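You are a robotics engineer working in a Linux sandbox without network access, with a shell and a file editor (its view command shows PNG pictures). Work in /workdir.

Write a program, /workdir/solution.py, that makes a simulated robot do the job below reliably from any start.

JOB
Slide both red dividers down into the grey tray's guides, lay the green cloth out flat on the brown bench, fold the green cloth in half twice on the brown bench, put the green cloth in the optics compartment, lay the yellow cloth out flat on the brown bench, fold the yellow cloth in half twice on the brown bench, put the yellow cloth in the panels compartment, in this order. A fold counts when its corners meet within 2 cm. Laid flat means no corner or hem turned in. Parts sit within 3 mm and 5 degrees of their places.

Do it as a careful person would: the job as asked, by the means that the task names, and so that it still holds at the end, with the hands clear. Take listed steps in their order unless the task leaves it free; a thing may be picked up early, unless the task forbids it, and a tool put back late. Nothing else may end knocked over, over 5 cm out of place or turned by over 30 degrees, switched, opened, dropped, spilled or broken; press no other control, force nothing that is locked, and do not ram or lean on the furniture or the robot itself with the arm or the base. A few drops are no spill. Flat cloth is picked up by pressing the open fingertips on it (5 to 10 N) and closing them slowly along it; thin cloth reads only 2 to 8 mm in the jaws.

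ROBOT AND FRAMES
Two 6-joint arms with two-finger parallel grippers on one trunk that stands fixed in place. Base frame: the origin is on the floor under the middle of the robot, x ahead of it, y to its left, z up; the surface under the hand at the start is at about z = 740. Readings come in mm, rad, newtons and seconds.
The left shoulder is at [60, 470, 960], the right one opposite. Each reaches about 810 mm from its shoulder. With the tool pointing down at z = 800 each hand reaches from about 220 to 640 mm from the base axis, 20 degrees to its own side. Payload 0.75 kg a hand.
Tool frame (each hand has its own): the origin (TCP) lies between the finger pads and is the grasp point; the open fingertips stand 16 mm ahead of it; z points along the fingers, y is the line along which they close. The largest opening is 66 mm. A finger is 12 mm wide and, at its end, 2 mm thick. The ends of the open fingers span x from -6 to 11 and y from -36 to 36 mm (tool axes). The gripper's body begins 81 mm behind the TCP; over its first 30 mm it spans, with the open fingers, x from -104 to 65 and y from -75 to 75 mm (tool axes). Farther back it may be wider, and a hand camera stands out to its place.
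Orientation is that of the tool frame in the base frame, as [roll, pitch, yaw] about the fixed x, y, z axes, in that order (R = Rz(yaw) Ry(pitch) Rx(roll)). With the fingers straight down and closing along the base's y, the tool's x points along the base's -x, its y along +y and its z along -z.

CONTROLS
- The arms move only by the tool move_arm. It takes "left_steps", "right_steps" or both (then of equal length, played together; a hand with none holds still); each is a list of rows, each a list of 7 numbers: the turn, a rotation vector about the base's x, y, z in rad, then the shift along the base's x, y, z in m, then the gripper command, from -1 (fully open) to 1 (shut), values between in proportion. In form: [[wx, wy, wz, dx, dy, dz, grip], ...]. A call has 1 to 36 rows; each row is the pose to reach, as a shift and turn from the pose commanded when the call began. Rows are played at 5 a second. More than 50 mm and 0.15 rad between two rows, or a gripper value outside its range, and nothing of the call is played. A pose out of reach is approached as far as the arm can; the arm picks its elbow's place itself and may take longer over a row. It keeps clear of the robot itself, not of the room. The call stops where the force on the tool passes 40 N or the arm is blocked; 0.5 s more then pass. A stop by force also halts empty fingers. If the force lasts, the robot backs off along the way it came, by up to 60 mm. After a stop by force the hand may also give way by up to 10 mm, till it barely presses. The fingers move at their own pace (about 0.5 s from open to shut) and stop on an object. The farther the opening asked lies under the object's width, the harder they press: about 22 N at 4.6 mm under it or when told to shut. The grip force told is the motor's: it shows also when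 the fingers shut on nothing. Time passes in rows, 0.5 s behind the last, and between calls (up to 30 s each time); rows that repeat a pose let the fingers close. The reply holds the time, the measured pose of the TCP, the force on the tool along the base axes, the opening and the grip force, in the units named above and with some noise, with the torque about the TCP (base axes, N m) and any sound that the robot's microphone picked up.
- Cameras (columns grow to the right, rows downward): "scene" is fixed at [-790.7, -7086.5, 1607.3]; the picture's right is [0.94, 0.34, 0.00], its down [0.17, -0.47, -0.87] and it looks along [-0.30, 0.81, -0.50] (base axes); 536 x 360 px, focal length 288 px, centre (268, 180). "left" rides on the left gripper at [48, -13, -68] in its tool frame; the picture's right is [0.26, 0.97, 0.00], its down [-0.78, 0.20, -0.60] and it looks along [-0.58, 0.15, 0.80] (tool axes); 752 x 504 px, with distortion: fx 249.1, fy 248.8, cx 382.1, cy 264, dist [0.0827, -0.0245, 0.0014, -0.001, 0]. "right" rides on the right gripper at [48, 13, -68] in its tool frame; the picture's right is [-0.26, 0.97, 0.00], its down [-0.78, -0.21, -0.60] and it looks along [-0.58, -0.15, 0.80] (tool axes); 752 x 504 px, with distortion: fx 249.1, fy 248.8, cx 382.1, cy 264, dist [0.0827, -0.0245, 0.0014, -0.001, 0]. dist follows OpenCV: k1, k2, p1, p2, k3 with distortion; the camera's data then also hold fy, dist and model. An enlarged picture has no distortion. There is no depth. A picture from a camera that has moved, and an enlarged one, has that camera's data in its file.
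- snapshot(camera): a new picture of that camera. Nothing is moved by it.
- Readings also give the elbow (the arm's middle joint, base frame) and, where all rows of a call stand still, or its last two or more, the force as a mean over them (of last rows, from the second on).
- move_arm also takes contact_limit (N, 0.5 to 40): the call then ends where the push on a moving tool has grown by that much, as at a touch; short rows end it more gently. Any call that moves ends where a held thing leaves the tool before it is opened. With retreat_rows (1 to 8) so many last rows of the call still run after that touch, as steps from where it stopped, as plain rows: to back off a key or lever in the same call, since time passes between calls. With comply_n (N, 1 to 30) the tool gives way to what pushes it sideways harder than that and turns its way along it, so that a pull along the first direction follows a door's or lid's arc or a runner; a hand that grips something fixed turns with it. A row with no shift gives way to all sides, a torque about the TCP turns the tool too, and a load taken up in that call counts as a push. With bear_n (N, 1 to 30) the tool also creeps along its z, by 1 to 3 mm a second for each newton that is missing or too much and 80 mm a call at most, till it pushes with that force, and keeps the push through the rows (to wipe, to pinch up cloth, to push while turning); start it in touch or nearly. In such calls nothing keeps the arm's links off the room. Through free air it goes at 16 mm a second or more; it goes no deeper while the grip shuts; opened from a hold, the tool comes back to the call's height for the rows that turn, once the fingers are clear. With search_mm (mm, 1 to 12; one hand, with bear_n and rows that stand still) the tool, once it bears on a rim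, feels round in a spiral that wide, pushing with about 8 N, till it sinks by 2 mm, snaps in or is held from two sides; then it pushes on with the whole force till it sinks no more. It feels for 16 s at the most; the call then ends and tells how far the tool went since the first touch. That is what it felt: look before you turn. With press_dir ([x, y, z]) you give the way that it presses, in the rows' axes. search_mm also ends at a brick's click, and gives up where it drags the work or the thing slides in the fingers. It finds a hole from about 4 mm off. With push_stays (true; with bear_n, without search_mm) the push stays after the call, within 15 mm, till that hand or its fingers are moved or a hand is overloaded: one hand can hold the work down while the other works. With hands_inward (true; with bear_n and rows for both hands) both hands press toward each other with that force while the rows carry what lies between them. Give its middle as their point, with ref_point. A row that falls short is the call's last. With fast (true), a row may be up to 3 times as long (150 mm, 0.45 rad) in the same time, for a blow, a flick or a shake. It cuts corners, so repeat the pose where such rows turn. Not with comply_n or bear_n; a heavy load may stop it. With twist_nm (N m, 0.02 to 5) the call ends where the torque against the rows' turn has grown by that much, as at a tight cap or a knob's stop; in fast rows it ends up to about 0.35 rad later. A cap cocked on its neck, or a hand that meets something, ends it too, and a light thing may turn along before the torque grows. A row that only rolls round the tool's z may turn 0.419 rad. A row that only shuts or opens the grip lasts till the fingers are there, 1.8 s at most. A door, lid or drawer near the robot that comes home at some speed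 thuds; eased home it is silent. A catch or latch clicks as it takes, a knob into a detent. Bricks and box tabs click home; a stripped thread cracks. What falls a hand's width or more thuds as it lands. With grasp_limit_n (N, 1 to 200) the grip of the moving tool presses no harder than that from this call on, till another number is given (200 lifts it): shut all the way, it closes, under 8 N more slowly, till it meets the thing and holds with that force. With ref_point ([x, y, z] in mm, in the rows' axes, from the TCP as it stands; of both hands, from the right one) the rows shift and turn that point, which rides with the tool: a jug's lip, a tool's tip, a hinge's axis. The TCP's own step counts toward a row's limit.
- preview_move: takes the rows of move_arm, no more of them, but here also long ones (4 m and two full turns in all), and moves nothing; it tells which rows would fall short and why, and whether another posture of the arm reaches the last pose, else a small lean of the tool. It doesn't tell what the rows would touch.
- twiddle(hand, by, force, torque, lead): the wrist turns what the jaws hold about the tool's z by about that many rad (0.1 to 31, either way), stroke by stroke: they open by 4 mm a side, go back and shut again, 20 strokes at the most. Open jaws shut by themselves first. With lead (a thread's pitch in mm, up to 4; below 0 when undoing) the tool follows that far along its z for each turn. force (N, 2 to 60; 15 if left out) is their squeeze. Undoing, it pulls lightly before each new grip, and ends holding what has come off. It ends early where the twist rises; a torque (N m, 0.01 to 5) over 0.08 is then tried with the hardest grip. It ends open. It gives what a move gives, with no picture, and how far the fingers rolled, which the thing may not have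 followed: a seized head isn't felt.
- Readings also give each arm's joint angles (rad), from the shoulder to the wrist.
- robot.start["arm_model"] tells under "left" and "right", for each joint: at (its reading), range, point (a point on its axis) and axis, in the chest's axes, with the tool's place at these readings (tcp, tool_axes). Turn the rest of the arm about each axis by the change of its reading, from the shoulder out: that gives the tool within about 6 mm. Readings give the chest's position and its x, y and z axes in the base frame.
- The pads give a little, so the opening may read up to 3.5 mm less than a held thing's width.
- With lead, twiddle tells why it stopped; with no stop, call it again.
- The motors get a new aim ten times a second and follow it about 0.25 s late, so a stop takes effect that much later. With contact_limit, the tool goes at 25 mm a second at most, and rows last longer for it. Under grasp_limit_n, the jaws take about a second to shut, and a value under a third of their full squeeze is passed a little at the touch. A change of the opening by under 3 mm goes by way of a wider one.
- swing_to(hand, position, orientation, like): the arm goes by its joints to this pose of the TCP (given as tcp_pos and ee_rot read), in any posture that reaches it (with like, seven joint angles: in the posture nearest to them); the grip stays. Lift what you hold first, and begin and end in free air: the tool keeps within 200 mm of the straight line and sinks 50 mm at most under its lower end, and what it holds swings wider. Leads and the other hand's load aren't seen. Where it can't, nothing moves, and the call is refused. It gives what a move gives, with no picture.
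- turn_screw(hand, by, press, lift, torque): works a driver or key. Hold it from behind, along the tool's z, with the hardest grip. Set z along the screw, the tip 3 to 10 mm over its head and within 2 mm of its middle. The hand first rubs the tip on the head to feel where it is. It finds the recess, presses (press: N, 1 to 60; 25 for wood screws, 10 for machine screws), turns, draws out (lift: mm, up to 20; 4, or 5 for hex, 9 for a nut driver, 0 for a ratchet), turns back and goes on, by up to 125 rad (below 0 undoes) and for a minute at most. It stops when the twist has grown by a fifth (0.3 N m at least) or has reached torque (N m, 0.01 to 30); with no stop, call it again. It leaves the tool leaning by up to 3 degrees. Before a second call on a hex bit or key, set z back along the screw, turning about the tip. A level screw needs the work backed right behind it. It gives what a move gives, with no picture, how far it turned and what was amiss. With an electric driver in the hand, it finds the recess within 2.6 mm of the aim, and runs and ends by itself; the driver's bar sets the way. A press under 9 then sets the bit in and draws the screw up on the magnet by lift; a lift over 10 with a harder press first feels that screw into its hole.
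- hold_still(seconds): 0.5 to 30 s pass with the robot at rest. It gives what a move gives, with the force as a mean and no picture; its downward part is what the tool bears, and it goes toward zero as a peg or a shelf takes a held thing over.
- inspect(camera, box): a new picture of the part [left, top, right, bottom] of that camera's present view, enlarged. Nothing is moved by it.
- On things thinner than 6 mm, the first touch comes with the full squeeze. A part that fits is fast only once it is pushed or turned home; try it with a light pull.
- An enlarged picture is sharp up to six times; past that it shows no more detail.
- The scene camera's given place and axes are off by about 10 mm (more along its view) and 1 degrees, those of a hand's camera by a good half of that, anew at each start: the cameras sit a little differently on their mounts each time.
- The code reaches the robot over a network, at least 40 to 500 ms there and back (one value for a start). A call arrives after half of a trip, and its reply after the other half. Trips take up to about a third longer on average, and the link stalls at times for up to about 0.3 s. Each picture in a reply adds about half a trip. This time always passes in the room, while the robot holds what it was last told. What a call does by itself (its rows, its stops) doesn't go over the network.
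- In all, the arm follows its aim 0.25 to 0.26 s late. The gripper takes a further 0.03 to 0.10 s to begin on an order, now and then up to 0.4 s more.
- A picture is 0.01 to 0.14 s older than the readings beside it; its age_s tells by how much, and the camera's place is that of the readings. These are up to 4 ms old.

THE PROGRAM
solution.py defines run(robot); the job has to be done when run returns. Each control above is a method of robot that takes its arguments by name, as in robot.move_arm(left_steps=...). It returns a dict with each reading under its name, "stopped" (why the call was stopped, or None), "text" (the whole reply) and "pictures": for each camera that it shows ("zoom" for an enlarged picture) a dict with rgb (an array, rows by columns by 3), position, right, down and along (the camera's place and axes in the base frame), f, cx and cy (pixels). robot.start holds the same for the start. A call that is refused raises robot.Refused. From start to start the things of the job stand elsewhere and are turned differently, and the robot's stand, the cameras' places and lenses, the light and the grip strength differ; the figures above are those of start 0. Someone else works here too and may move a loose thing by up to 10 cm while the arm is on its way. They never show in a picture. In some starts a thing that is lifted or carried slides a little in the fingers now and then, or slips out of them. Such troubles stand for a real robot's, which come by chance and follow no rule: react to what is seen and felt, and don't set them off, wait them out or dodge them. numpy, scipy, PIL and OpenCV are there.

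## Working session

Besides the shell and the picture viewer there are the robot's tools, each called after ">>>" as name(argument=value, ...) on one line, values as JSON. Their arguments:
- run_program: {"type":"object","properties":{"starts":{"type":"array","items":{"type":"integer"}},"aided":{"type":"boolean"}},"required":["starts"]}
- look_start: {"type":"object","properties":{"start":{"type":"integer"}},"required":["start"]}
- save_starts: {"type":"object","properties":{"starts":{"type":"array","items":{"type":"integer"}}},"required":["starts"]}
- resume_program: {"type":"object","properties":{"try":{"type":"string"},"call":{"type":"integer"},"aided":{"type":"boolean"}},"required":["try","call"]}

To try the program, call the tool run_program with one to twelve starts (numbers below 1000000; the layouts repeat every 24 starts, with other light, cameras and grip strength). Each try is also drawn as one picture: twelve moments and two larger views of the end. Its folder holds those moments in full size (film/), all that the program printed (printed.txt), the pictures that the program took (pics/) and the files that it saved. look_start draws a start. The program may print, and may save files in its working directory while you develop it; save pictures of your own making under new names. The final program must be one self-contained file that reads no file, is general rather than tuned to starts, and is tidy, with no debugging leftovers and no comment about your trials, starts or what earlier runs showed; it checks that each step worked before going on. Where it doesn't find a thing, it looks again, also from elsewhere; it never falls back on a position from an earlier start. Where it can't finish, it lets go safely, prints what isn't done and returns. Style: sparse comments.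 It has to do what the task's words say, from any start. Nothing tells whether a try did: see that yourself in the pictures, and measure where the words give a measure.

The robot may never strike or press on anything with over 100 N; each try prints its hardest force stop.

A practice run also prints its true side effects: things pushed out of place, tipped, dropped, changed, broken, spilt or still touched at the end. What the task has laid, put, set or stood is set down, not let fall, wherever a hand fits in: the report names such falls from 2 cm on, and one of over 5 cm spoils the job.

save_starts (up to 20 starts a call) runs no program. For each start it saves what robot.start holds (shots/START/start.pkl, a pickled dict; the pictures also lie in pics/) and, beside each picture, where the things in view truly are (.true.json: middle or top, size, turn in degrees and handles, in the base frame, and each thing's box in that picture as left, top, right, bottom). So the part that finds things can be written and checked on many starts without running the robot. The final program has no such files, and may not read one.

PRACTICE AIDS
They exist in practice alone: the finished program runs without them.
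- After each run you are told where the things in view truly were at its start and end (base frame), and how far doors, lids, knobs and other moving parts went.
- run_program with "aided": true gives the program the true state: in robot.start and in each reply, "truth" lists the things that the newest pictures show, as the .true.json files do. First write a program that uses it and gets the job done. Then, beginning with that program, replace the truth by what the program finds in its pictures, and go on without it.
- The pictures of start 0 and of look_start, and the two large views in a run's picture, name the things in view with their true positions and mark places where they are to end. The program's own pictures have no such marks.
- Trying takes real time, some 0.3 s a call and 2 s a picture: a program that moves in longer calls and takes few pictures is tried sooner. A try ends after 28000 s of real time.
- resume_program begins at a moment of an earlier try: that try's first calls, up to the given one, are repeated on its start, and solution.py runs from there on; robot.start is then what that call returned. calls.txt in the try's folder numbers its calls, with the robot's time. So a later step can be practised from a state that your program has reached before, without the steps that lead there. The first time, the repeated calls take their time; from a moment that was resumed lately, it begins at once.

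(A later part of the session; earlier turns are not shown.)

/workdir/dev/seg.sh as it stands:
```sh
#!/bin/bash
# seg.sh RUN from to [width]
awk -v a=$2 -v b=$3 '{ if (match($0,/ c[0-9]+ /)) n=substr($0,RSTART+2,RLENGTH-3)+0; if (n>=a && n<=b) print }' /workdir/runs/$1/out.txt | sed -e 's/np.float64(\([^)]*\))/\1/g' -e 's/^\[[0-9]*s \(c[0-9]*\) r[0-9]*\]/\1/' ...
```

```bash
cd /workdir; for r in $(ls runs | tail -3); do echo == $r; dev/seg.sh $r 0 999 | grep -v motion; done
```

```text
== 071_start1
c0 base='064_start1' 04:13:17
c3 look green area 0.507 sure 1.00 sides [128. 266. 130. 264.] gaps [0.8 6.5 3.4 2.7] [[403,131],[274,130],[274,-135],[404,-133]]
c3    truth [[277,-138,1],[281,-131,9],[280,127,9],[275,124,2]] 0.48 11.0
c8 closed [([1.3,-1.7,4.3],1.8)]
c9 took [('r',1.8,45,0.3)]
c10 took r[284,-125,18]w1.8 [[276,-134,25],[288,-122,32],[274,117,8],[270,113,1]] 0.48 35.0
c12 drawn [  0.03 -50.  ] r[283,-173,41]w1.8 [[276,-182,48],[287,-171,55],[261,68,8],[257,64,1]] 0.46 58.0
c17 turned r[263,63,14]w1.8 [[253,67,20],[265,60,27],[260,70,6],[257,65,1]] 0.24 54.0
c20 released l[257,196,245]w66.0 r[259,93,75]w20.0 [[261,73,24],[271,72,24],[260,70,6],[257,65,1]] 0.24 51.0
c23 look green area 0.227 sure 1.00 sides [128. 117. 132. 117.] gaps [1.1 5.8 1.3 2. ] [[384,85],[257,73],[267,-44],[398,-32]]
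c23    truth [[261,73,24],[271,72,24],[260,70,6],[257,65,1]] 0.24 51.0
c23 folded? 2 [ -3. -14.   1. -14.] [1. 6. 1. 2.] 2.19
c23 RES F2 True max 28 pairs [ 8. 10.] open 0.24 top 51.0 04:14:44
== 072_start1
c0 base='064_start1',two=1 04:15:09
c3 look green area 0.507 sure 1.00 sides [128. 266. 130. 264.] gaps [1.1 6.5 3.5 2. ] [[403,130],[275,130],[274,-136],[404,-133]]
c3    truth [[277,-138,1],[281,-131,9],[280,127,9],[275,124,2]] 0.48 11.0
c3 FAIL the cloth is out of reach < f2_corner take
c7 look green area 0.506 sure 1.00 sides [128. 265. 130. 264.] gaps [1.1 6.4 3.2 2.2] [[403,131],[275,130],[275,-135],[405,-133]]
c7    truth [[277,-138,1],[281,-131,9],[280,127,9],[275,124,2]] 0.48 11.0
c7 RES F2 False max 265 pairs [ 9. 11.] open 0.48 top 11.0 04:15:16
== 073_start1
c0 base='064_start1',kind='press',tries=[(20,30,6),(12,30,2)] 04:15:39
c3 look green area 0.507 sure 1.00 sides [128. 266. 130. 264.] gaps [1.1 6.5 3.5 2. ] [[403,130],[275,130],[274,-136],[404,-133]]
c3    truth [[277,-138,1],[281,-131,9],[280,127,9],[275,124,2]] 0.48 11.0
c9 closed [([1.0,3.7,4.9],4.4)]
c10 STOP stopped in row 4 (right hand): the held thing left the tool; the commanded pose is now the measured one
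c11 took [('r',0.0,0,0.3)]
c16 STOP stopped in row 3 (right hand): the held thing left the tool; the commanded pose is now the measured one
c17 closed [([1.2,1.0,4.7],7.1)]
c18 took [('r',1.6,0,0.3)]
c20 RES 20 30 6 r[280,-5,56]w1.6 [[270,-131,1],[263,-96,9],[236,88,1],[266,119,3]] 0.48 64.0
c23 back l[326,331,242]w66.0 r[280,-7,46]w60.0 [[265,-119,1],[265,-92,9],[255,121,7],[284,140,4]] 0.49 22.0
c27 closed [([-0.3,3.3,4.9],2.3)]
c28 took [('r',2.1,0,0.3)]
c30 RES 12 30 2 r[273,-7,56]w2.3 [[265,-123,1],[264,-92,8],[224,84,0],[271,130,3]] 0.48 64.0
c33 back l[331,330,241]w66.0 r[275,-8,45]w60.0 [[259,-111,1],[263,-86,8],[233,110,6],[283,149,3]] 0.49 25.0
c36 look green area 0.505 sure 0.97 sides [149. 242. 127. 272.] gaps [ 9.2 16.4  0.3 10.1] [[381,153],[233,130],[271,-109],[398,-118]]
c36    truth [[259,-111,1],[263,-86,8],[233,110,6],[283,149,3]] 0.49 25.0
c36 RES F2 False max 261 pairs [26. 63.] open 0.49 top 25.0 04:17:32
```

```bash
cd /workdir; ls; wc -l src/*.py dev/*.py | tail -60; cat dev/build.py
```

```text
dev
pics
runs
shots
solution.py
src
start0
    12 dev/mont.py
   122 dev/old_p8.py
   245 dev/old_p9.py
    27 dev/rec.py
    20 dev/sheets.py
     5 dev/sol.py
    53 dev/t1.py
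    14 dev/t10.py
    29 dev/t11.py
     7 dev/t12.py
    19 dev/t13.py
    19 dev/t14.py
    22 dev/t15.py
    17 dev/t16.py
    10 dev/t17.py
     7 dev/t18.py
    35 dev/t2.py
    45 dev/t3.py
    61 dev/t4.py
    23 dev/t5.py
    31 dev/t6.py
    11 dev/t7.py
     5 dev/t8.py
    18 dev/t9.py
    51 dev/vis0.py
    20 dev/x1.py
    16 dev/x10.py
    16 dev/x11.py
    17 dev/x12.py
     7 dev/x13.py
    22 dev/x14.py
     9 dev/x15.py
     5 dev/x16.py
    29 dev/x17.py
    24 dev/x18.py
    15 dev/x19.py
    19 dev/x2.py
    14 dev/x20.py
    27 dev/x21.py
    19 dev/x22.py
    27 dev/x23.py
    24 dev/x24.py
    15 dev/x25.py
    17 dev/x26.py
    32 dev/x27.py
     5 dev/x28.py
    10 dev/x29.py
     5 dev/x3.py
    15 dev/x30.py
    25 dev/x31.py
     1 dev/x32.py
    57 dev/x33.py
    50 dev/x34.py
    88 dev/x4.py
    32 dev/x5.py
    40 dev/x6.py
    48 dev/x7.py
    44 dev/x8.py
    64 dev/x9.py
  4289 total
import sys,glob,re
def build(final=False,extra=None,upto=None):
    parts=sorted(glob.glob('/workdir/src/p*.py'))
    txt=[open(p).read().rstrip()+'\n' for p in parts]
    if final:
        s='\n\n'.join(txt)
        return ''.join(l for l in s.splitlines(True) if not l.rstrip().endswith('#dbg'))
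    s='\n\n'.join(txt)+'\n\n'+open('/workdir/dev/dbg.py').read()
    for e in extra or []: s+='\n\n'+open(e).read()
    if extra: s+='\n\n_run=run\ndef run(robot):\n    import traceback\n    try: _run(robot)\n    except Exception as e: trace("CRASH",traceback.format_exc()); print("CRASH",repr(e)[:100])\n'
    return s
if __name__=='__main__':
    a=sys.argv[1:]
    s=build('--final' in a,[x for x in a if not x.startswith('--')])
    compile(s,'solution.py','exec'); open('/workdir/solution.py','w').write(s); print('built',len(s.splitlines()),'lines')
```

```bash
cd /workdir; cat src/p0*.py src/p1*.py
```

```text
"""Sets two dividers into a tray, then spreads, folds and stows two cloths.

Lengths are in mm and angles in rad. The arms' readings are corrected by a model that is
fitted, at each start, to the edges of the bench, the tray and the fingers in the pictures.
"""
from contextlib import suppress
from itertools import permutations

import cv2
import numpy as np
from scipy.ndimage import gaussian_filter1d, map_coordinates
from scipy.spatial.transform import Rotation

BENCH_Z = 740.0
TRAY_HALF = np.array([201.0, 94.0, 17.0])
TRAY_FLOOR = BENCH_Z + 4
SLOT_OFFSET = 20.7
COMPARTMENT_OFFSET = 112.0
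COMPARTMENT_HALF = np.array([85.0, 90.0])
DIVIDER_HALF = np.array([89.5, 6.0, 22.0])
MAX_OPENING = 66.0
UP = np.array([0.0, 0.0, 1.0])
TOOL_DOWN = np.diag([-1.0, 1.0, -1.0])


class Failure(Exception):
    """A step that could not be completed."""


def vec(*values):
    return np.array(values, float)


def norm(v):
    return np.linalg.norm(v, axis=-1)


def unit(v):
    return v / np.maximum(norm(v), 1e-12)[..., None]


def wrap(angle, period=2 * np.pi):
    return (angle + period / 2) % period - period / 2


def heading(v):
    return np.arctan2(v[..., 1], v[..., 0])


def direction(angle):
    return np.stack([np.cos(angle), np.sin(angle)], -1)


def across(v):
    return np.stack([-v[..., 1], v[..., 0]], -1)


def raised(xy, height=0.0):
    """The point at this height above the bench."""
    xy = np.asarray(xy, float)[..., :2]
    return np.concatenate([xy, np.full(xy.shape[:-1] + (1,), BENCH_Z + height)], -1)


def ring(xy, radius):
    return raised(xy[:2] + radius * direction(np.arange(8) * np.pi / 4))


def rot(w):
    return Rotation.from_rotvec(w).as_matrix()


def rot_z(angle):
    return rot(UP * angle)


def rotvec(R):
    return Rotation.from_matrix(R).as_rotvec()


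def apply(R, v):
    return (R @ v[..., None])[..., 0]


def orthonormal(R):
    u, _, v = np.linalg.svd(R)
    return u @ v


def tool_rotation(yaw, lean=(0.0, 0.0)):
    """Fingers down and the camera facing yaw, then the fingertips swung by the vector lean."""
    return rot(vec(lean[1], -lean[0], 0)) @ rot_z(yaw) @ TOOL_DOWN


def yaw_and_lean(R):
    lean = unit(R[:2, 2]) * np.arccos(np.clip(-R[2, 2], -1, 1))
    return heading(-(rot(vec(-lean[1], lean[0], 0)) @ R)[:, 0]), lean


CORNER_SIGNS = np.array([[x, y, z] for x in (-1, 1) for y in (-1, 1) for z in (-1, 1)], float)


class Box:
    def __init__(self, centre, R, half):
        self.centre, self.R, self.half = np.array(centre, float), R, np.array(half, float)

    def corners(self):
        return self.centre + (CORNER_SIGNS * self.half) @ self.R.T

    def local(self, points):
        return (points - self.centre) @ self.R

    def moved(self, shift, turn=(0.0, 0.0, 0.0)):
        return Box(self.centre + shift, rot(np.array(turn, float)) @ self.R, self.half)

    def clearance(self, xy):
        """Distance in the plan from the box's footprint, negative inside."""
        axes = unit(self.R[:2, 0])
        axes = np.stack([axes, across(axes)], 1)
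        half = np.abs((self.corners() - self.centre)[:, :2] @ axes).max(0)
        d = np.abs((np.asarray(xy)[..., :2] - self.centre[:2]) @ axes) - half
        return norm(np.maximum(d, 0)) + np.minimum(d.max(-1), 0)

    def outline(self, eye):
        """Corner index pairs of the silhouette, ordered so that their planes face outward."""
        seen, corners, pairs = self.local(eye), self.corners(), []
        for i, signs in enumerate(CORNER_SIGNS):
            for axis in range(3):
                faces = np.delete(signs * seen > self.half, axis)
                if signs[axis] < 0 and faces[0] != faces[1]:
                    j = i + (4 >> axis)
                    inward = np.cross(corners[i] - eye, corners[j] - eye) @ (self.centre - eye) > 0
                    pairs.append((j, i) if inward else (i, j))
        return np.array(pairs, int).reshape(-1, 2)


def robust_fit(residuals, x, spread, scale, prior=0.0, weight=1.0, steps=3):
    """Gauss-Newton with a Cauchy loss of width scale and a Gaussian prior of this spread."""
    x, spread = np.array(x, float), np.array(spread, float)
    for _ in range(steps):
        r = residuals(x)
        J = np.stack([(residuals(x + d) - r) / 1e-4 for d in np.diag(spread * 1e-4)], 1)
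        w = weight / (scale ** 2 + r ** 2)
        H = J.T @ (J * w[:, None]) + np.eye(len(x))
        x -= spread * np.linalg.solve(H, J.T @ (w * r) + (x - prior) / spread)
    return x
JOINTS = [0, 1, 3, 4, 5, 6]
TIP = vec(3, 0, 16)
# Joint offsets, sag of four joints, shift and tilt of the shoulder, shift and turn of the camera.
ERROR_SPREAD = np.r_[0.03, 0.03, 0.03, 0.07, 0.05, 0.09, [0.006] * 4, 15, 10, 10, 0.015, 0.015,
                     1.0, 1.0, 1.5, [0.007] * 3]

# How far a joint trails its command by friction, sinks under the arm's weight, and gives to 1 N mm.
DEAD_BAND = vec(4.3, 10, 7, 1, 2, 4) / 1000
SAG = vec(0, 7, 5.5, 0, 3, 0) / 1000
GIVE = 4e-6

# Spheres round a hand, from its fingertips: centre and radius.
HAND_SPHERES = np.array([[0, 0, -15, 25], [0, 25, -60, 33], [0, -25, -60, 33], [0, 50, -108, 30], [0, -50, -108, 30],
                         [-75, 0, -112, 35], [-85, 0, -150, 35], [42, 0, -92, 28], [0, 0, -115, 50], [0, 0, -170, 45],
                         [0, 0, -216, 45]], float)
# The robot keeps its hands ahead of its stand, up to this height.
STAND_FRONT, STAND_TOP = 168.0, 900.0


class Arm:
    """One arm's kinematics. Poses are those of the point between the fingertips' ends."""

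    def __init__(self, name, start):
        model, chest = start["arm_model"][name], np.array(start["chest position"])
        self.name = name
        self.side = 1 if name == "left" else -1
        self.at = np.array(model["at"])[JOINTS]
        self.limits = np.array(model["range"])[JOINTS]
        self.axes = unit(np.array(model["axis"])[JOINTS])
        self.points = np.array(model["point"])[JOINTS] + chest
        self.tcp = np.array(model["tcp"]) + chest
        self.shoulder = self.points[1]
        upper = self.points[2] - self.shoulder
        self.links = norm(np.diff([self.shoulder, self.points[2], self.points[4], self.tcp], axis=0))
        self.crank = np.arctan2(norm(upper[:2]), upper[2]) - self.at[1]
        self.errors = np.zeros(len(ERROR_SPREAD))
        self.read(start)
        self.lead, self.aimed = np.zeros(6), self.fine_q
        camera = start["pictures"][name]
        self.told_mount = (self.read_R.T @ (camera["position"] - self.read_p), self.read_R.T @ camera_axes(camera))
        self.mount = self.told_mount
        self.opening, self.push = MAX_OPENING, 0.0

    def read(self, reply):
        self.q = np.array(reply[self.name + "_joint angles"])[JOINTS]
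        self.read_p = np.array(reply[self.name + "_tcp_pos"], float)
        self.read_R = Rotation.from_euler("xyz", reply[self.name + "_ee_rot"]).as_matrix()
        self.fine_q = self.joints(self.read_p, self.read_R)[0]
        self.width = reply[self.name + "_width"]
        self.force = np.array(reply[self.name + "_wrist_force"], float)

    def follow(self, picture):
        """Brings the pose up to date from the camera's place in a new picture."""
        self.read_R = camera_axes(picture) @ self.told_mount[1].T
        self.read_p = picture["position"] - self.read_R @ self.told_mount[0]
        self.fine_q = self.joints(self.read_p, self.read_R)[0]

    def posture(self, q):
        """Joint axes, points on them, and the weight's torque about each."""
        R, t, axes, points = np.eye(3), np.zeros(3), [], []
        for axis, point, turn in zip(self.axes, self.points, rot(self.axes * (q - self.at)[:, None])):
            axes.append(R @ axis)
            points.append(R @ point + t)
            t, R = t + R @ (point - turn @ point), R @ turn
        axes, points = np.array(axes), np.array(points)
        masses = (points[[1, 2, 4]] + [points[2], points[4], R @ self.tcp + t]) / 2
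        levers = np.array([(masses[first:] - points[j]).sum(0) for j, first in enumerate([0, 0, 1, 1, 2, 2])])
        return axes, points, (np.cross(levers, -UP) * axes).sum(1) / [300, 300, 300, 100, 100, 100]

    def true_camera(self, posture, p, R, errors):
        """The camera's true pose from its told one; takes stacks of poses as well."""
        axes, points, torque = posture
        offsets = errors[:6] + torque * np.r_[0, errors[6:10], 0]
        p, R = p + R @ errors[15:18], R @ rot(errors[18:21])
        for j in range(5, -1, -1):
            turn = rot(axes[..., j, :] * offsets[..., j, None])
            p, R = points[..., j, :] + apply(turn, p - points[..., j, :]), turn @ R
        tilt = rot(np.r_[errors[13:15], 0])
        return self.shoulder + apply(tilt, p - self.shoulder) + errors[10:13], tilt @ R

    def true_pose(self, q, p, R):
        p, R = self.true_camera(self.posture(q), p + R @ self.told_mount[0], R @ self.told_mount[1], self.errors)
        R = R @ self.mount[1].T
        return p + R @ (TIP - self.mount[0]), R

    @property
    def pose(self):
        return self.true_pose(self.q, self.read_p, self.read_R)

    @property
    def tip(self):
        return self.pose[0]

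    def joints(self, tcp, R):
        """Joint angles for a pose as read, and the reach left over."""
        upper, fore, hand = self.links
        w = tcp - hand * R[:, 2] - self.shoulder
        spare = upper + fore - norm(w)
        d = np.clip(norm(w), 50, upper + fore - 1e-3)
        line, swing = np.arctan2(norm(w[:2]), w[2]), heading(w)
        lift = line - np.arccos((upper ** 2 + d ** 2 - fore ** 2) / (2 * upper * d)) - self.crank
        slope = line + np.arccos((fore ** 2 + d ** 2 - upper ** 2) / (2 * fore * d))
        along = np.r_[np.sin(slope) * direction(swing), np.cos(slope)]
        level = np.r_[across(direction(swing)), 0]
        hinge = unit(np.cross(along, R[:, 2]))
        roll = np.arctan2(np.cross(level, hinge) @ along, level @ hinge)
        spin = np.arctan2(np.cross(hinge, R[:, 1]) @ R[:, 2], hinge @ R[:, 1])
        pitch = np.arccos(np.clip(along @ R[:, 2], -1, 1))
        return vec(swing, lift, slope - lift, roll, pitch, spin) * [-self.side, 1, 1, -self.side, 1, -self.side], spare

    def reading_for(self, tip, R, rounds=2):
        """The pose to read when the fingertips truly are at this one."""
        read_p, read_R = tip - R @ TIP, R
        for _ in range(rounds):
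            true_p, true_R = self.true_pose(self.joints(read_p, read_R)[0], read_p, read_R)
            turn = R @ true_R.T
            read_p, read_R = tip + turn @ (read_p - true_p), turn @ read_R
        return read_p, read_R

    def commands(self, rows):
        """The present command, then those under which the soft joints follow these poses and push down."""
        self.lead = np.clip(self.lead + self.aimed - self.fine_q, -DEAD_BAND, DEAD_BAND)
        self.aimed, aims = self.fine_q, []
        for p, R, _, push in [(self.read_p, self.read_R, self.opening, self.push)] + rows:
            q = self.joints(p, R)[0]
            self.lead = np.clip(self.lead + 6 * (q - self.aimed), -DEAD_BAND, DEAD_BAND)
            self.aimed = q
            axes, points, torque = self.posture(q)
            levers = np.cross(axes, p + R @ TIP - points)[:, 2]
            turns = axes * (self.lead - SAG * torque - GIVE * push * levers)[:, None]
            aims.append((p + np.cross(turns, p - points).sum(0), rot(turns.sum(0)) @ R))
        return aims

    def arrived(self, origin, stopped):
        """A joint that has moved far trails by its dead band, wherever it came to rest."""
        slid = np.clip(np.abs(self.fine_q - origin) / (5 * DEAD_BAND), 0, 1)
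        self.aimed = self.aimed + slid * (self.fine_q - self.aimed)
        if stopped:
            self.lead, self.aimed, self.push = np.zeros(6), self.fine_q, 0.0

    def ease(self, tip, R, exact=False):
        """How well a pose can be taken: below 0 it can't, from 1 on with room to spare."""
        q, spare = self.joints(*(self.reading_for(tip, R, 1) if exact else (tip - R @ TIP, R)))
        room = np.minimum(q - self.limits[:, 0], self.limits[:, 1] - q).min()
        return min((spare - (6 if exact else 14)) / 20, (room - 0.15) / 0.3, (q[4] - 0.25) / 0.3,
                   (1.5 - abs(q[3])) / 0.5, stand_gap(tip, R) / 20)

    def within_reach(self, p, R):
        q, spare = self.joints(p, R)
        return spare > -2 and (q > self.limits[:, 0]).all() and (q < self.limits[:, 1]).all()

    def spheres(self, tip, R):
        """Spheres round the hand and the forearm."""
        elbow, wrist = self.posture(self.joints(tip - R @ TIP, R)[0])[1][[2, 4]]
        return np.vstack([hand_spheres(tip, R), np.c_[np.linspace(wrist, elbow, 6)[1:], np.full(5, 45)]])

    def bearing(self, point):
        return heading(point[:2] - self.shoulder[:2])

    def reaching(self, tip, yaw, max_lean=0.65, wanted=0.6, lean=(0.0, 0.0), outward=None):
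        """The orientation nearest to the one asked in which the point is reached, or None."""
        outward = direction(self.bearing(tip)) if outward is None else outward
        best, found = 0.0, None
        for extra in sorted(np.arange(-0.3, max_lean + 0.01, 0.05), key=abs):
            total = np.array(lean) + extra * outward
            if norm(total) <= max_lean + 0.01:
                R = tool_rotation(yaw, total)
                ease = self.ease(tip, R)
                if ease >= wanted:
                    return R
                if ease > best:
                    best, found = ease, R
        return found

    def between(self, start, end, share):
        """Poses on the way, turning so that the wrist doesn't pass its limit."""
        states = []
        for p, R in (start, end):
            yaw, lean = yaw_and_lean(R)
            bearing = self.bearing(p - R[:, 2] * self.links[2])
            states.append(np.r_[p, bearing + wrap(yaw - bearing), lean])
        return [(s[:3], tool_rotation(s[3], s[4:])) for s in states[0] + np.outer(share, states[1] - states[0])]


def camera_axes(picture):
    return orthonormal(np.stack([picture["right"], picture["down"], picture["along"]], 1))


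def grip_value(opening):
    return float(np.clip(1 - 2 * opening / MAX_OPENING, -1, 1))


def hand_spheres(tip, R):
    return np.c_[tip + HAND_SPHERES[:, :3] @ R.T, HAND_SPHERES[:, 3]]


def spheres_gap(a, b):
    return (norm(a[:, None, :3] - b[:, :3]) - a[:, 3, None] - b[:, 3]).min()


def hands_gap(pose, other):
    return spheres_gap(hand_spheres(*pose[:2]), hand_spheres(*other[:2]))


def stand_gap(tip, R):
    x, _, z, radius = hand_spheres(tip, R)[:-1].T
    return (np.maximum(x - STAND_FRONT, z - STAND_TOP) - radius).min()


class Motion:
    """Moves the hands, in true coordinates."""

    def __init__(self, robot):
        self.robot = robot
        self.left, self.right = self.arms = [Arm(name, robot.start) for name in ("left", "right")]
        self.stopped = None

    def other(self, arm):
        return self.left if arm is self.right else self.right

    def note(self, reply):
        self.stopped = reply["stopped"]
        for arm in self.arms:
            arm.read(reply)
        trace_reply(self, reply)  #dbg

    def play(self, tracks, **options):
        """Plays, for each arm, rows of (position, orientation, opening, push) in its readings' terms.

        Cloth that shifts in the fingers can end a call as if it had left them; the rows then go on.
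        """
        for _ in range(5):
            if self.send(tracks, **options) or "left the tool" not in self.stopped:
                break
            done = np.argmin(np.sum([[norm(row[0] - arm.read_p) + abs(row[2] - arm.width) for row in track]
                                     for arm, track in tracks.items()], 0))
            tracks = {arm: track[done:] for arm, track in tracks.items()}
        return not self.stopped

    def send(self, tracks, **options):
        origins = {arm: arm.fine_q for arm in tracks}
        aims = {arm: arm.commands(track) for arm, track in tracks.items()}
        for first in range(0, max(map(len, tracks.values())), 36):
            steps = {}
            for arm, track in tracks.items():
                (p0, R0), *poses = aims[arm][first:first + 37]
                openings = [row[2] for row in track[first:first + 36]]
                steps[arm.name + "_steps"] = [[*map(float, np.r_[rotvec(R @ R0.T), (p - p0) / 1000]), grip_value(w)]
                                              for (p, R), w in zip(poses, openings)]
                arm.opening, arm.push = track[first:first + 36][-1][2:]
            trace_call(steps, options)  #dbg
            reply = self.robot.move_arm(**steps, **options)
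            self.note(reply)
            if "out of reach" in reply["text"] and any(norm(arm.read_p - track[:first + 36][-1][0]) > 20
                                                       for arm, track in tracks.items()):
                self.stopped = self.stopped or "fell short"
            if self.stopped:
                break
        for arm in tracks:
            arm.arrived(origins[arm], self.stopped)
        return not self.stopped

    def move(self, paths, step=35.0, turn=0.125, rest=0, push=0.0, **options):
        """Takes each arm along its waypoints (tip, R) or (tip, R, opening), all in time; rests with a push."""
        legs = max(map(len, paths.values()))
        last = {arm: (*arm.pose, arm.opening) for arm in paths}
        tracks = {arm: [] for arm in paths}
        least_gap = min(8, hands_gap(self.left.pose, self.right.pose) - 2)
        for leg in range(legs):
            goals = {arm: (*path[min(leg, len(path) - 1)], last[arm][2])[:3] for arm, path in paths.items()}
            count = 1
            while True:
                rows, need, ways = {}, 0.0, {arm: [arm.pose] * count for arm in self.arms}
                share = np.arange(1, count + 1) / count
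                for arm, goal in goals.items():
                    ways[arm] = arm.between(last[arm][:2], goal[:2], share)
                    poses = [arm.reading_for(*pose) for pose in ways[arm]]
                    rows[arm] = [(*pose, last[arm][2] + s * (goal[2] - last[arm][2]), 0.0) for pose, s in zip(poses, share)]
                    chain = (tracks[arm][-1:] or [(arm.read_p, arm.read_R)]) + poses
                    for a, b in zip(chain, chain[1:]):
                        need = max(need, norm(b[0] - a[0]) / step, norm(rotvec(b[1] @ a[1].T)) / turn)
                if need <= 1.03:
                    break
                if count > 150:
                    raise Failure(f"no smooth way for the {' and '.join(arm.name for arm in paths)} arm")
                count = max(count + 1, min(int(count * need), 4 * count + 8))
            if min(map(hands_gap, *ways.values())) < least_gap:
                raise Failure("the hands would meet")
            for arm in paths:
                if not all(arm.within_reach(*row[:2]) for row in rows[arm][min(2, count - 1):]):
                    raise Failure(f"the way is out of the {arm.name} arm's reach")
                tracks[arm] += rows[arm]
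            last = goals
        return self.play({arm: track + [(*track[-1][:3], push)] * rest for arm, track in tracks.items()}, **options)

    def settle(self, goals, within=1.5, tries=3):
        """Corrects what the soft joints leave of the way to these poses; height counts less."""
        for _ in range(tries):
            off = {arm: [goal] for arm, goal in goals.items() if norm((goal[0] - arm.tip) * [1, 1, 0.5]) > within}
            if not off or not self.move(off, rest=1):
                break

    def set_opening(self, openings, rows=1, **options):
        return self.play({arm: [(arm.read_p, arm.read_R, w, arm.push) for w in np.linspace(arm.opening, goal, rows + 1)[1:]]
                          for arm, goal in openings.items()}, **options)

    def wait(self, seconds):
        self.note(self.robot.hold_still(seconds=seconds))
```

```bash
cd /workdir; cat src/p2*.py src/p4*.py
```

```text
# Silhouette edges of the finger on the tool's +y side, with the jaws shut.
FINGER_EDGES = np.array([[[17.2, 22.2, -30], [8.1, 1.9, 16]],
                         [[8.1, 0, 16], [-1.8, 0, 16]],
                         [[-1.8, 0, 16], [-22.2, 5.7, -40]]])
FINGER_PARTS = [np.array([[8.1, 0, 16], [8.1, 2, 16], [-1.8, 0, 16], [17.2, 22.2, -30], [17, 5, -30],
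                          [-22.2, 5.7, -40], [-20, 25, -40]]),
                np.array([[15, 5, -22], [16, 20, -24], [21, 6, -33], [21, 28, -33], [26, 7, -44], [26, 36, -44],
                          [26, 7, -56], [26, 38, -56], [-22.2, 5.7, -40], [-34, 8, -70], [-30, 40, -70]], float)]


def sample(image, pixels):
    x = np.clip(np.rint(pixels[..., 0]), 0, image.shape[1] - 1).astype(int)
    y = np.clip(np.rint(pixels[..., 1]), 0, image.shape[0] - 1).astype(int)
    return image[y, x]


def disc(radius):
    return cv2.getStructuringElement(cv2.MORPH_ELLIPSE, (2 * int(radius) + 1,) * 2)


def grown(mask, radius):
    return cv2.dilate(mask.astype(np.uint8), disc(radius)) > 0


def shrunk(mask, radius):
    return cv2.erode(mask.astype(np.uint8), disc(radius)) > 0


def opened(mask, radius):
    return grown(shrunk(mask, radius), radius)


def blobs(mask, least=1):
    """The connected parts of a mask, the largest first."""
    count, labels, stats, _ = cv2.connectedComponentsWithStats(mask.astype(np.uint8))
    order = sorted(range(1, count), key=lambda i: -stats[i, cv2.CC_STAT_AREA])
    return [labels == i for i in order[:12] if stats[i, cv2.CC_STAT_AREA] >= least]


def contours(mask, mode=cv2.RETR_LIST):
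    return [c[:, 0].astype(float) for c in cv2.findContours(mask.astype(np.uint8), mode, cv2.CHAIN_APPROX_NONE)[0]]


def edge_points(mask, strength, stride):
    """Sub-pixel points on the straighter parts of a mask's outline, and their outward normals."""
    points, normals = [np.zeros((0, 2))], [np.zeros((0, 2))]
    for contour in contours(mask):
        if len(contour) >= 30:
            tangent = np.roll(contour, -4, 0) - np.roll(contour, 4, 0)
            keep = (norm(tangent) > 6.5) & (contour > 5).all(1) & (contour < np.array(mask.shape[::-1]) - 6).all(1)
            points.append(contour[keep][::stride])
            normals.append(across(unit(tangent))[keep][::stride])
    points, normals = np.vstack(points), np.vstack(normals)
    offsets = np.arange(-4, 4.1, 0.5)
    probes = points[:, None] + normals[:, None] * offsets[:, None]
    drop = np.maximum(-np.diff(map_coordinates(strength, [probes[..., 1], probes[..., 0]], order=1)), 0)
    drop = np.maximum(drop - 0.4 * drop.max(1, keepdims=True), 0) + 1e-9
    return points + normals * (drop @ (offsets[:-1] + 0.25) / drop.sum(1))[:, None], normals


def finger_segments(width):
    near = FINGER_EDGES + [0, width / 2, 0]
    return np.concatenate([near, (near * [1, -1, 1])[:, ::-1]])


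class Edges:
    """Edge points as rays in the camera's frame, each with the normal of its edge."""

    def __init__(self, rays, normals):
        self.rays, self.normals = rays, normals

    def misses(self, segments, p, R):
        a, b = (segments[:, 0] - p) @ R, (segments[:, 1] - p) @ R
        planes = unit(np.cross(a, b))
        beside = (self.rays @ np.cross(planes, a).T > 0) & (self.rays @ np.cross(b, planes).T > 0)
        return np.where(beside & (self.normals @ planes.T > 0.85), np.abs(self.rays @ planes.T), np.inf)

    def match(self, segments, p, R, tolerance):
        """The rays that lie near one of the projected segments, and which one each does."""
        misses = self.misses(segments, p, R)
        near = misses.min(1) < tolerance
        return self.rays[near], misses.argmin(1)[near]

    def without(self, segments, p, R, tolerance):
        far = self.misses(segments, p, R).min(1) >= tolerance
        return Edges(self.rays[far], self.normals[far])


def edge_misses(rays, which, segments, p, R):
    return (rays * (unit(np.cross(segments[:, 0] - p, segments[:, 1] - p)) @ R)[which]).sum(1)


def evened(which, most=10):
    """Weights that keep a long edge from counting for more than a few points."""
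    return np.minimum(1, most / np.bincount(which, minlength=1)[which])


def fit_box(box, sights, spread, tolerances, hollow=False):
    """Fits a box to (edges, p, R) sights; spread is that of its shifts and turns in its own axes.

    With hollow, the edges are those of the background, and face into the box.
    """
    def placed(x):
        return box.moved(box.R @ x[:3], box.R @ x[3:])

    x, matches = np.zeros(6), []
    for tolerance in tolerances:
        now, matches = placed(x), []
        for edges, p, R in sights:
            outline = now.outline(p)[:, ::-1 if hollow else 1]
            matches.append((*edges.match(now.corners()[outline], p, R, tolerance), outline, p, R))

        def residuals(y):
            corners = placed(y).corners()
            return np.concatenate([edge_misses(rays, which, corners[outline], p, R)
                                   for rays, which, outline, p, R in matches])

        x = robust_fit(residuals, x, spread, tolerance / 4, steps=2,
                       weight=np.concatenate([evened(match[1], 6) for match in matches]))
    return placed(x), np.concatenate([np.bincount(match[1], minlength=6) for match in matches])


class View:
    """A hand camera's picture with its true pose."""

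    def __init__(self, picture, arm):
        self.arm, self.rgb, self.width = arm, picture["rgb"], arm.width
        self.K = np.array([[picture["f"], 0, picture["cx"]], [0, picture.get("fy", picture["f"]), picture["cy"]],
                           [0, 0, 1.0]])
        self.dist = np.array(picture.get("dist", np.zeros(5)), float)
        self.told = np.array(picture["position"], float), camera_axes(picture)
        self.posture = arm.posture(arm.q)
        self.known_masks = None
        self.place()

    def place(self):
        self.p, self.R = self.arm.true_camera(self.posture, *self.told, self.arm.errors)

    def colours(self):
        """The smoothed picture, its log red/green and green/blue ratios, and its brightness."""
        image = cv2.GaussianBlur(self.rgb.astype(np.float32), (0, 0), 0.9) + 4
        return image, np.log(image[..., 0] / image[..., 1]), np.log(image[..., 1] / image[..., 2]), image.max(2)

    def rays(self, pixels):
        if not len(pixels):
            return np.zeros((0, 3))
        flat = cv2.undistortPointsIter(np.array(pixels, float).reshape(-1, 1, 2), self.K, self.dist, None, None,
                                       (3, 30, 1e-6))[:, 0]
        return unit(np.c_[flat, np.ones(len(flat))])

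    def pixels(self, local):
        depth = np.maximum(local[..., 2], 1e-3)
        x, y = local[..., 0] / depth, local[..., 1] / depth
        r = np.minimum(x * x + y * y, 3.6)
        k1, k2, p1, p2, k3 = self.dist
        bent = np.stack([x * k + 2 * p1 * x * y + p2 * (r + 2 * x * x), y * k + p1 * (r + 2 * y * y) + 2 * p2 * x * y], -1)
        return bent * np.diag(self.K)[:2] + self.K[:2, 2]

    def project(self, points):
        return self.pixels((points - self.p) @ self.R)

    def shows(self, pixels, margin=2):
        return ((pixels >= margin) & (pixels <= np.array(self.rgb.shape[1::-1]) - 1 - margin)).all(-1)

    def on_plane(self, pixels, height=0.0):
        rays = self.rays(pixels) @ self.R.T
        return self.p + rays * ((BENCH_Z + height - self.p[2]) / np.minimum(rays[:, 2], -1e-3))[:, None]

    def fingers(self, margin=3):
        mask = np.zeros(self.rgb.shape[:2], np.uint8)
        p, R = self.arm.mount
        for side in (1, -1):
            for part in FINGER_PARTS:
                local = ((part + [0, self.width / 2, 0]) * [1, side, 1] - p) @ R
                local[:, 2] = np.maximum(local[:, 2], 3)
                hull = cv2.convexHull((local[:, :2] / local[:, 2:]).astype(np.float32))[:, 0]
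                rim = np.linspace(hull, np.roll(hull, -1, 0), 12, axis=1).reshape(-1, 2)
                cv2.fillPoly(mask, [np.rint(self.pixels(np.c_[rim, np.ones(len(rim))])).astype(np.int32)], 1)
        return grown(mask, margin)

    def masks(self):
        """Where the picture shows each of the things, told by colour."""
        if self.known_masks:
            return self.known_masks
        _, u, v, value = self.colours()
        free = ~self.fingers(1)
        wood = (u > 0.07) & (u < 0.5) & (v > 0.09) & (v - 1.6 * u < 0.22) & (value > 45) & free
        masks = {"wood": wood,
                 "red": (u > 0.36) & (v < np.minimum(0.6 * u, u - 0.25)) & (value > 35),
                 "green": (u < -0.12) & (v > 0.08) & (value > 25),
                 "yellow": (v - 1.6 * u > 0.27) & (u > -0.08) & (v > 0.35) & (value > 50)}
        masks = {name: opened(mask, 1) for name, mask in masks.items()}
        masks["grey"] = (np.abs(u) < 0.2) & (u < 0.1) & (v < 0.15) & free
        self.known_masks = masks
        return masks

    def edges(self, points, normals):
        rays = self.rays(points)
        planes = unit(np.cross(rays, self.rays(points + across(normals)) - rays))
        return Edges(rays, planes * np.sign(((self.rays(points + normals) - rays) * planes).sum(1))[:, None])

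    def wood_edges(self):
        image, masks = self.colours()[0], self.masks()
        points, normals = edge_points(masks["wood"], image[..., 0] - image[..., 2], 4)
        outside = points + 4 * normals
        keep = sample(masks["grey"], outside) & ~sample(self.fingers(5), outside)
        return self.edges(points[keep], normals[keep])


class Plan:
    """A grid over the bench, seen from above."""

    def __init__(self, centre, reach, cell):
        self.cell = cell
        self.origin = np.array(centre[:2], float) - reach
        x, y = (np.arange(int(n)) * cell for n in np.broadcast_to(reach, 2) * 2 / cell + 1)
        self.xy = self.origin + np.stack(np.meshgrid(x, y), -1)

    def lookup(self, view, height=0.0):
        """A function that lays a picture's mask onto the grid at this height."""
        pixels = view.project(raised(self.xy, height))
        inside = view.shows(pixels)
        return lambda mask: sample(mask, pixels) & inside

    def world(self, cells):
        return self.origin + np.asarray(cells) * self.cell

    def cells(self, xy):
        return (np.asarray(xy)[..., :2] - self.origin) / self.cell


def rectangle(xy):
    """Centre, heading of the long side and half sizes of the tightest rectangle."""
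    centre, size, angle = cv2.minAreaRect(xy.astype(np.float32))
    yaw = np.radians(angle) + (np.pi / 2 if size[1] > size[0] else 0)
    return np.array(centre, float), wrap(yaw, np.pi), np.sort(size)[::-1] / 2
TRAVEL_HEIGHT = 110.0
OVERVIEWS = (0, 4, 7, 8)


def survey_pose(arm, x, y, z, yaw, lean):
    tip = vec(x, y * arm.side, z)
    bearing = arm.bearing(tip)
    return tip, tool_rotation(bearing + arm.side * yaw, lean * direction(bearing))


def compartments(tray):
    """The middles of the two large compartments, the nearer one first."""
    return tray.centre[:2] + np.outer([-1, 1], tray.R[:2, 0]) * np.sign(tray.R[0, 0]) * COMPARTMENT_OFFSET


class Cell(Motion):
    """The robot at its bench: looking, and getting about safely."""

    def __init__(self, robot):
        super().__init__(robot)
        self.scene = None

    def snap(self, arm, around=None):
        """A picture of the arm's camera; given points, only the part that holds them, enlarged."""
        box = None
        if around is not None:
            blank = View(self.robot.start["pictures"][arm.name], arm)
            blank.told = arm.read_p + arm.read_R @ arm.told_mount[0], arm.read_R @ arm.told_mount[1]
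            blank.place()
            pixels, size = blank.project(around), np.array(blank.rgb.shape[1::-1])
            zoom = np.clip((size / np.ptp(pixels, axis=0)).min(), 1, 5)
            corner = np.clip((pixels.min(0) + pixels.max(0) - size / zoom) / 2, 0, size - size / zoom)
            box = [int(c) for c in np.r_[corner, corner + size / zoom]] if zoom > 1.3 else None
        reply = self.robot.inspect(camera=arm.name, box=box) if box else self.robot.snapshot(camera=arm.name)
        if not box:
            arm.follow(reply["pictures"][arm.name])
        view = View(reply["pictures"]["zoom" if box else arm.name], arm)
        trace_view(view, reply, "zoom" if box else "snap")  #dbg
        return view

    def survey(self):
        """Looks round from several postures and fits the scene and the arms' errors."""
        views = []
        for shift in (0.0, 0.3):
            for x, y, z, yaw, lean in SURVEY_POSES:
                self.move({arm: [survey_pose(arm, x, y, z, yaw - shift, lean)] for arm in self.arms}, rest=1)
                views += [self.snap(arm) for arm in self.arms]
            try:
                self.scene = Scene(self.arms, views)
            except Failure as failure:
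                print(failure)
                continue
            if self.scene.misfit < 0.0015 and self.scene.support > 0.6:
                views = [view for i, view in enumerate(views[-2 * len(SURVEY_POSES):]) if i // 2 in OVERVIEWS]
                for view in views:
                    view.place()
                return views
        raise Failure("the bench and the tray couldn't be measured")

    def rest_pose(self, arm):
        tip = vec(330, 330 * arm.side, BENCH_Z + 240)
        return tip, tool_rotation(arm.bearing(tip))

    def park(self, arm):
        if norm(arm.tip - self.rest_pose(arm)[0]) > 30:
            self.go({arm: self.rest_pose(arm)})

    def route(self, arm, tip, R, *opening, height=TRAVEL_HEIGHT):
        """Waypoints that rise to a safe height, cross, and come down to the pose."""
        here, now = arm.pose
        path, level = [], BENCH_Z + height
        if norm(tip[:2] - here[:2]) > 40 or norm(rotvec(R @ now.T)) > 0.5:
            if here[2] < level - 10:
                path.append((raised(here, height), now))
            if tip[2] < level - 10:
                path.append((raised(tip, height), R, *opening))
        return path + [(tip, R, *opening)]

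    def travel(self, goals, height, **options):
        """Moves the hands together, or one after the other where their ways cross."""
        routes = {arm: self.route(arm, *goal, height=height) for arm, goal in goals.items()}
        plans = [routes] + [routes | {late: [late.pose] * len(routes[early]) + routes[late]}
                            for early, late in permutations(routes, 2)]
        for plan in plans[:-1]:
            with suppress(Failure):
                return self.move(plan, **options)
        return self.move(plans[-1], **options)

    def go(self, goals, height=TRAVEL_HEIGHT, **options):
        if not self.travel(goals, height, **options):
            trace("go stopped")  #dbg
            self.move({arm: [(arm.tip + [25 * (stand_gap(*arm.pose) < 20), 0, 30], arm.pose[1])] for arm in goals})
            if not self.travel(goals, height + 30, **options):
                raise Failure("an arm is blocked on its way")

    def viewpoint(self, arm, target, height=430.0, back=230.0):
        """A pose with the camera this high and about this far back, the target clear of the fingers."""
        sight = unit(vec(-0.27, 0.11 * arm.side, 0.96))
        for extra in range(0, 500, 20):
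            way = direction(arm.bearing(target))
            eye = raised(target[:2] - way * (back + extra), height)
            pitch = np.arctan2(back + extra, eye[2] - target[2]) - np.arctan2(-sight[0], sight[2])
            R = tool_rotation(heading(way), pitch * way) @ rot(vec(np.arcsin(sight[1]), 0, 0))
            tip = eye + R @ (TIP - arm.mount[0])
            if arm.ease(tip, R) > 0.3:
                return tip, R
            if norm(eye[:2] - arm.shoulder[:2]) < 330:
                break
        return self.rest_pose(arm)

    def let_go(self):
        """Opens both hands where they are and draws them up and back."""
        for arm in self.arms:
            if arm.opening < 25:
                self.set_opening({arm: 28}, rows=2)
        self.go({arm: (*self.rest_pose(arm), MAX_OPENING) for arm in self.arms})

    def look_round(self):
        """Pictures of the whole working part of the bench."""
        views = []
        for x, y, z, yaw, lean in (SURVEY_POSES[i] for i in OVERVIEWS):
            self.go({arm: survey_pose(arm, x, y, z, yaw, lean) + (MAX_OPENING,) for arm in self.arms}, rest=1)
            views += [self.snap(arm) for arm in self.arms]
        self.scene.track_tray(views, self.scene.sketch_tray(views))
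        return views

    def look_into_tray(self):
        """Two pictures from over the tray's middle, facing either way across it."""
        arm, views = self.right, []
        for _ in range(3):
            for way in sorted((1, -1), key=lambda way: way * (arm.pose[1][:, 0] @ self.scene.tray.R[:, 1])):
                facing = way * self.scene.tray.R[:2, 1]
                tip = raised(self.scene.tray.centre[:2] - 50 * facing - 13 * across(facing), 150)
                R = arm.reaching(tip, heading(facing), lean=-0.15 * facing)
                if R is None:
                    raise Failure("the tray is out of reach")
                self.go({arm: (tip, R, MAX_OPENING)}, rest=1)
                views.append(self.snap(arm))
            if self.scene.track_tray(views[-2:]) < 15:
                break
        return views[-2:]

    def look_at_compartment(self, middle):
        arm = self.right
        self.go({arm: (*self.viewpoint(arm, raised(middle), height=300, back=60), MAX_OPENING)}, rest=1)
        return self.snap(arm, ring(middle, 130))
```

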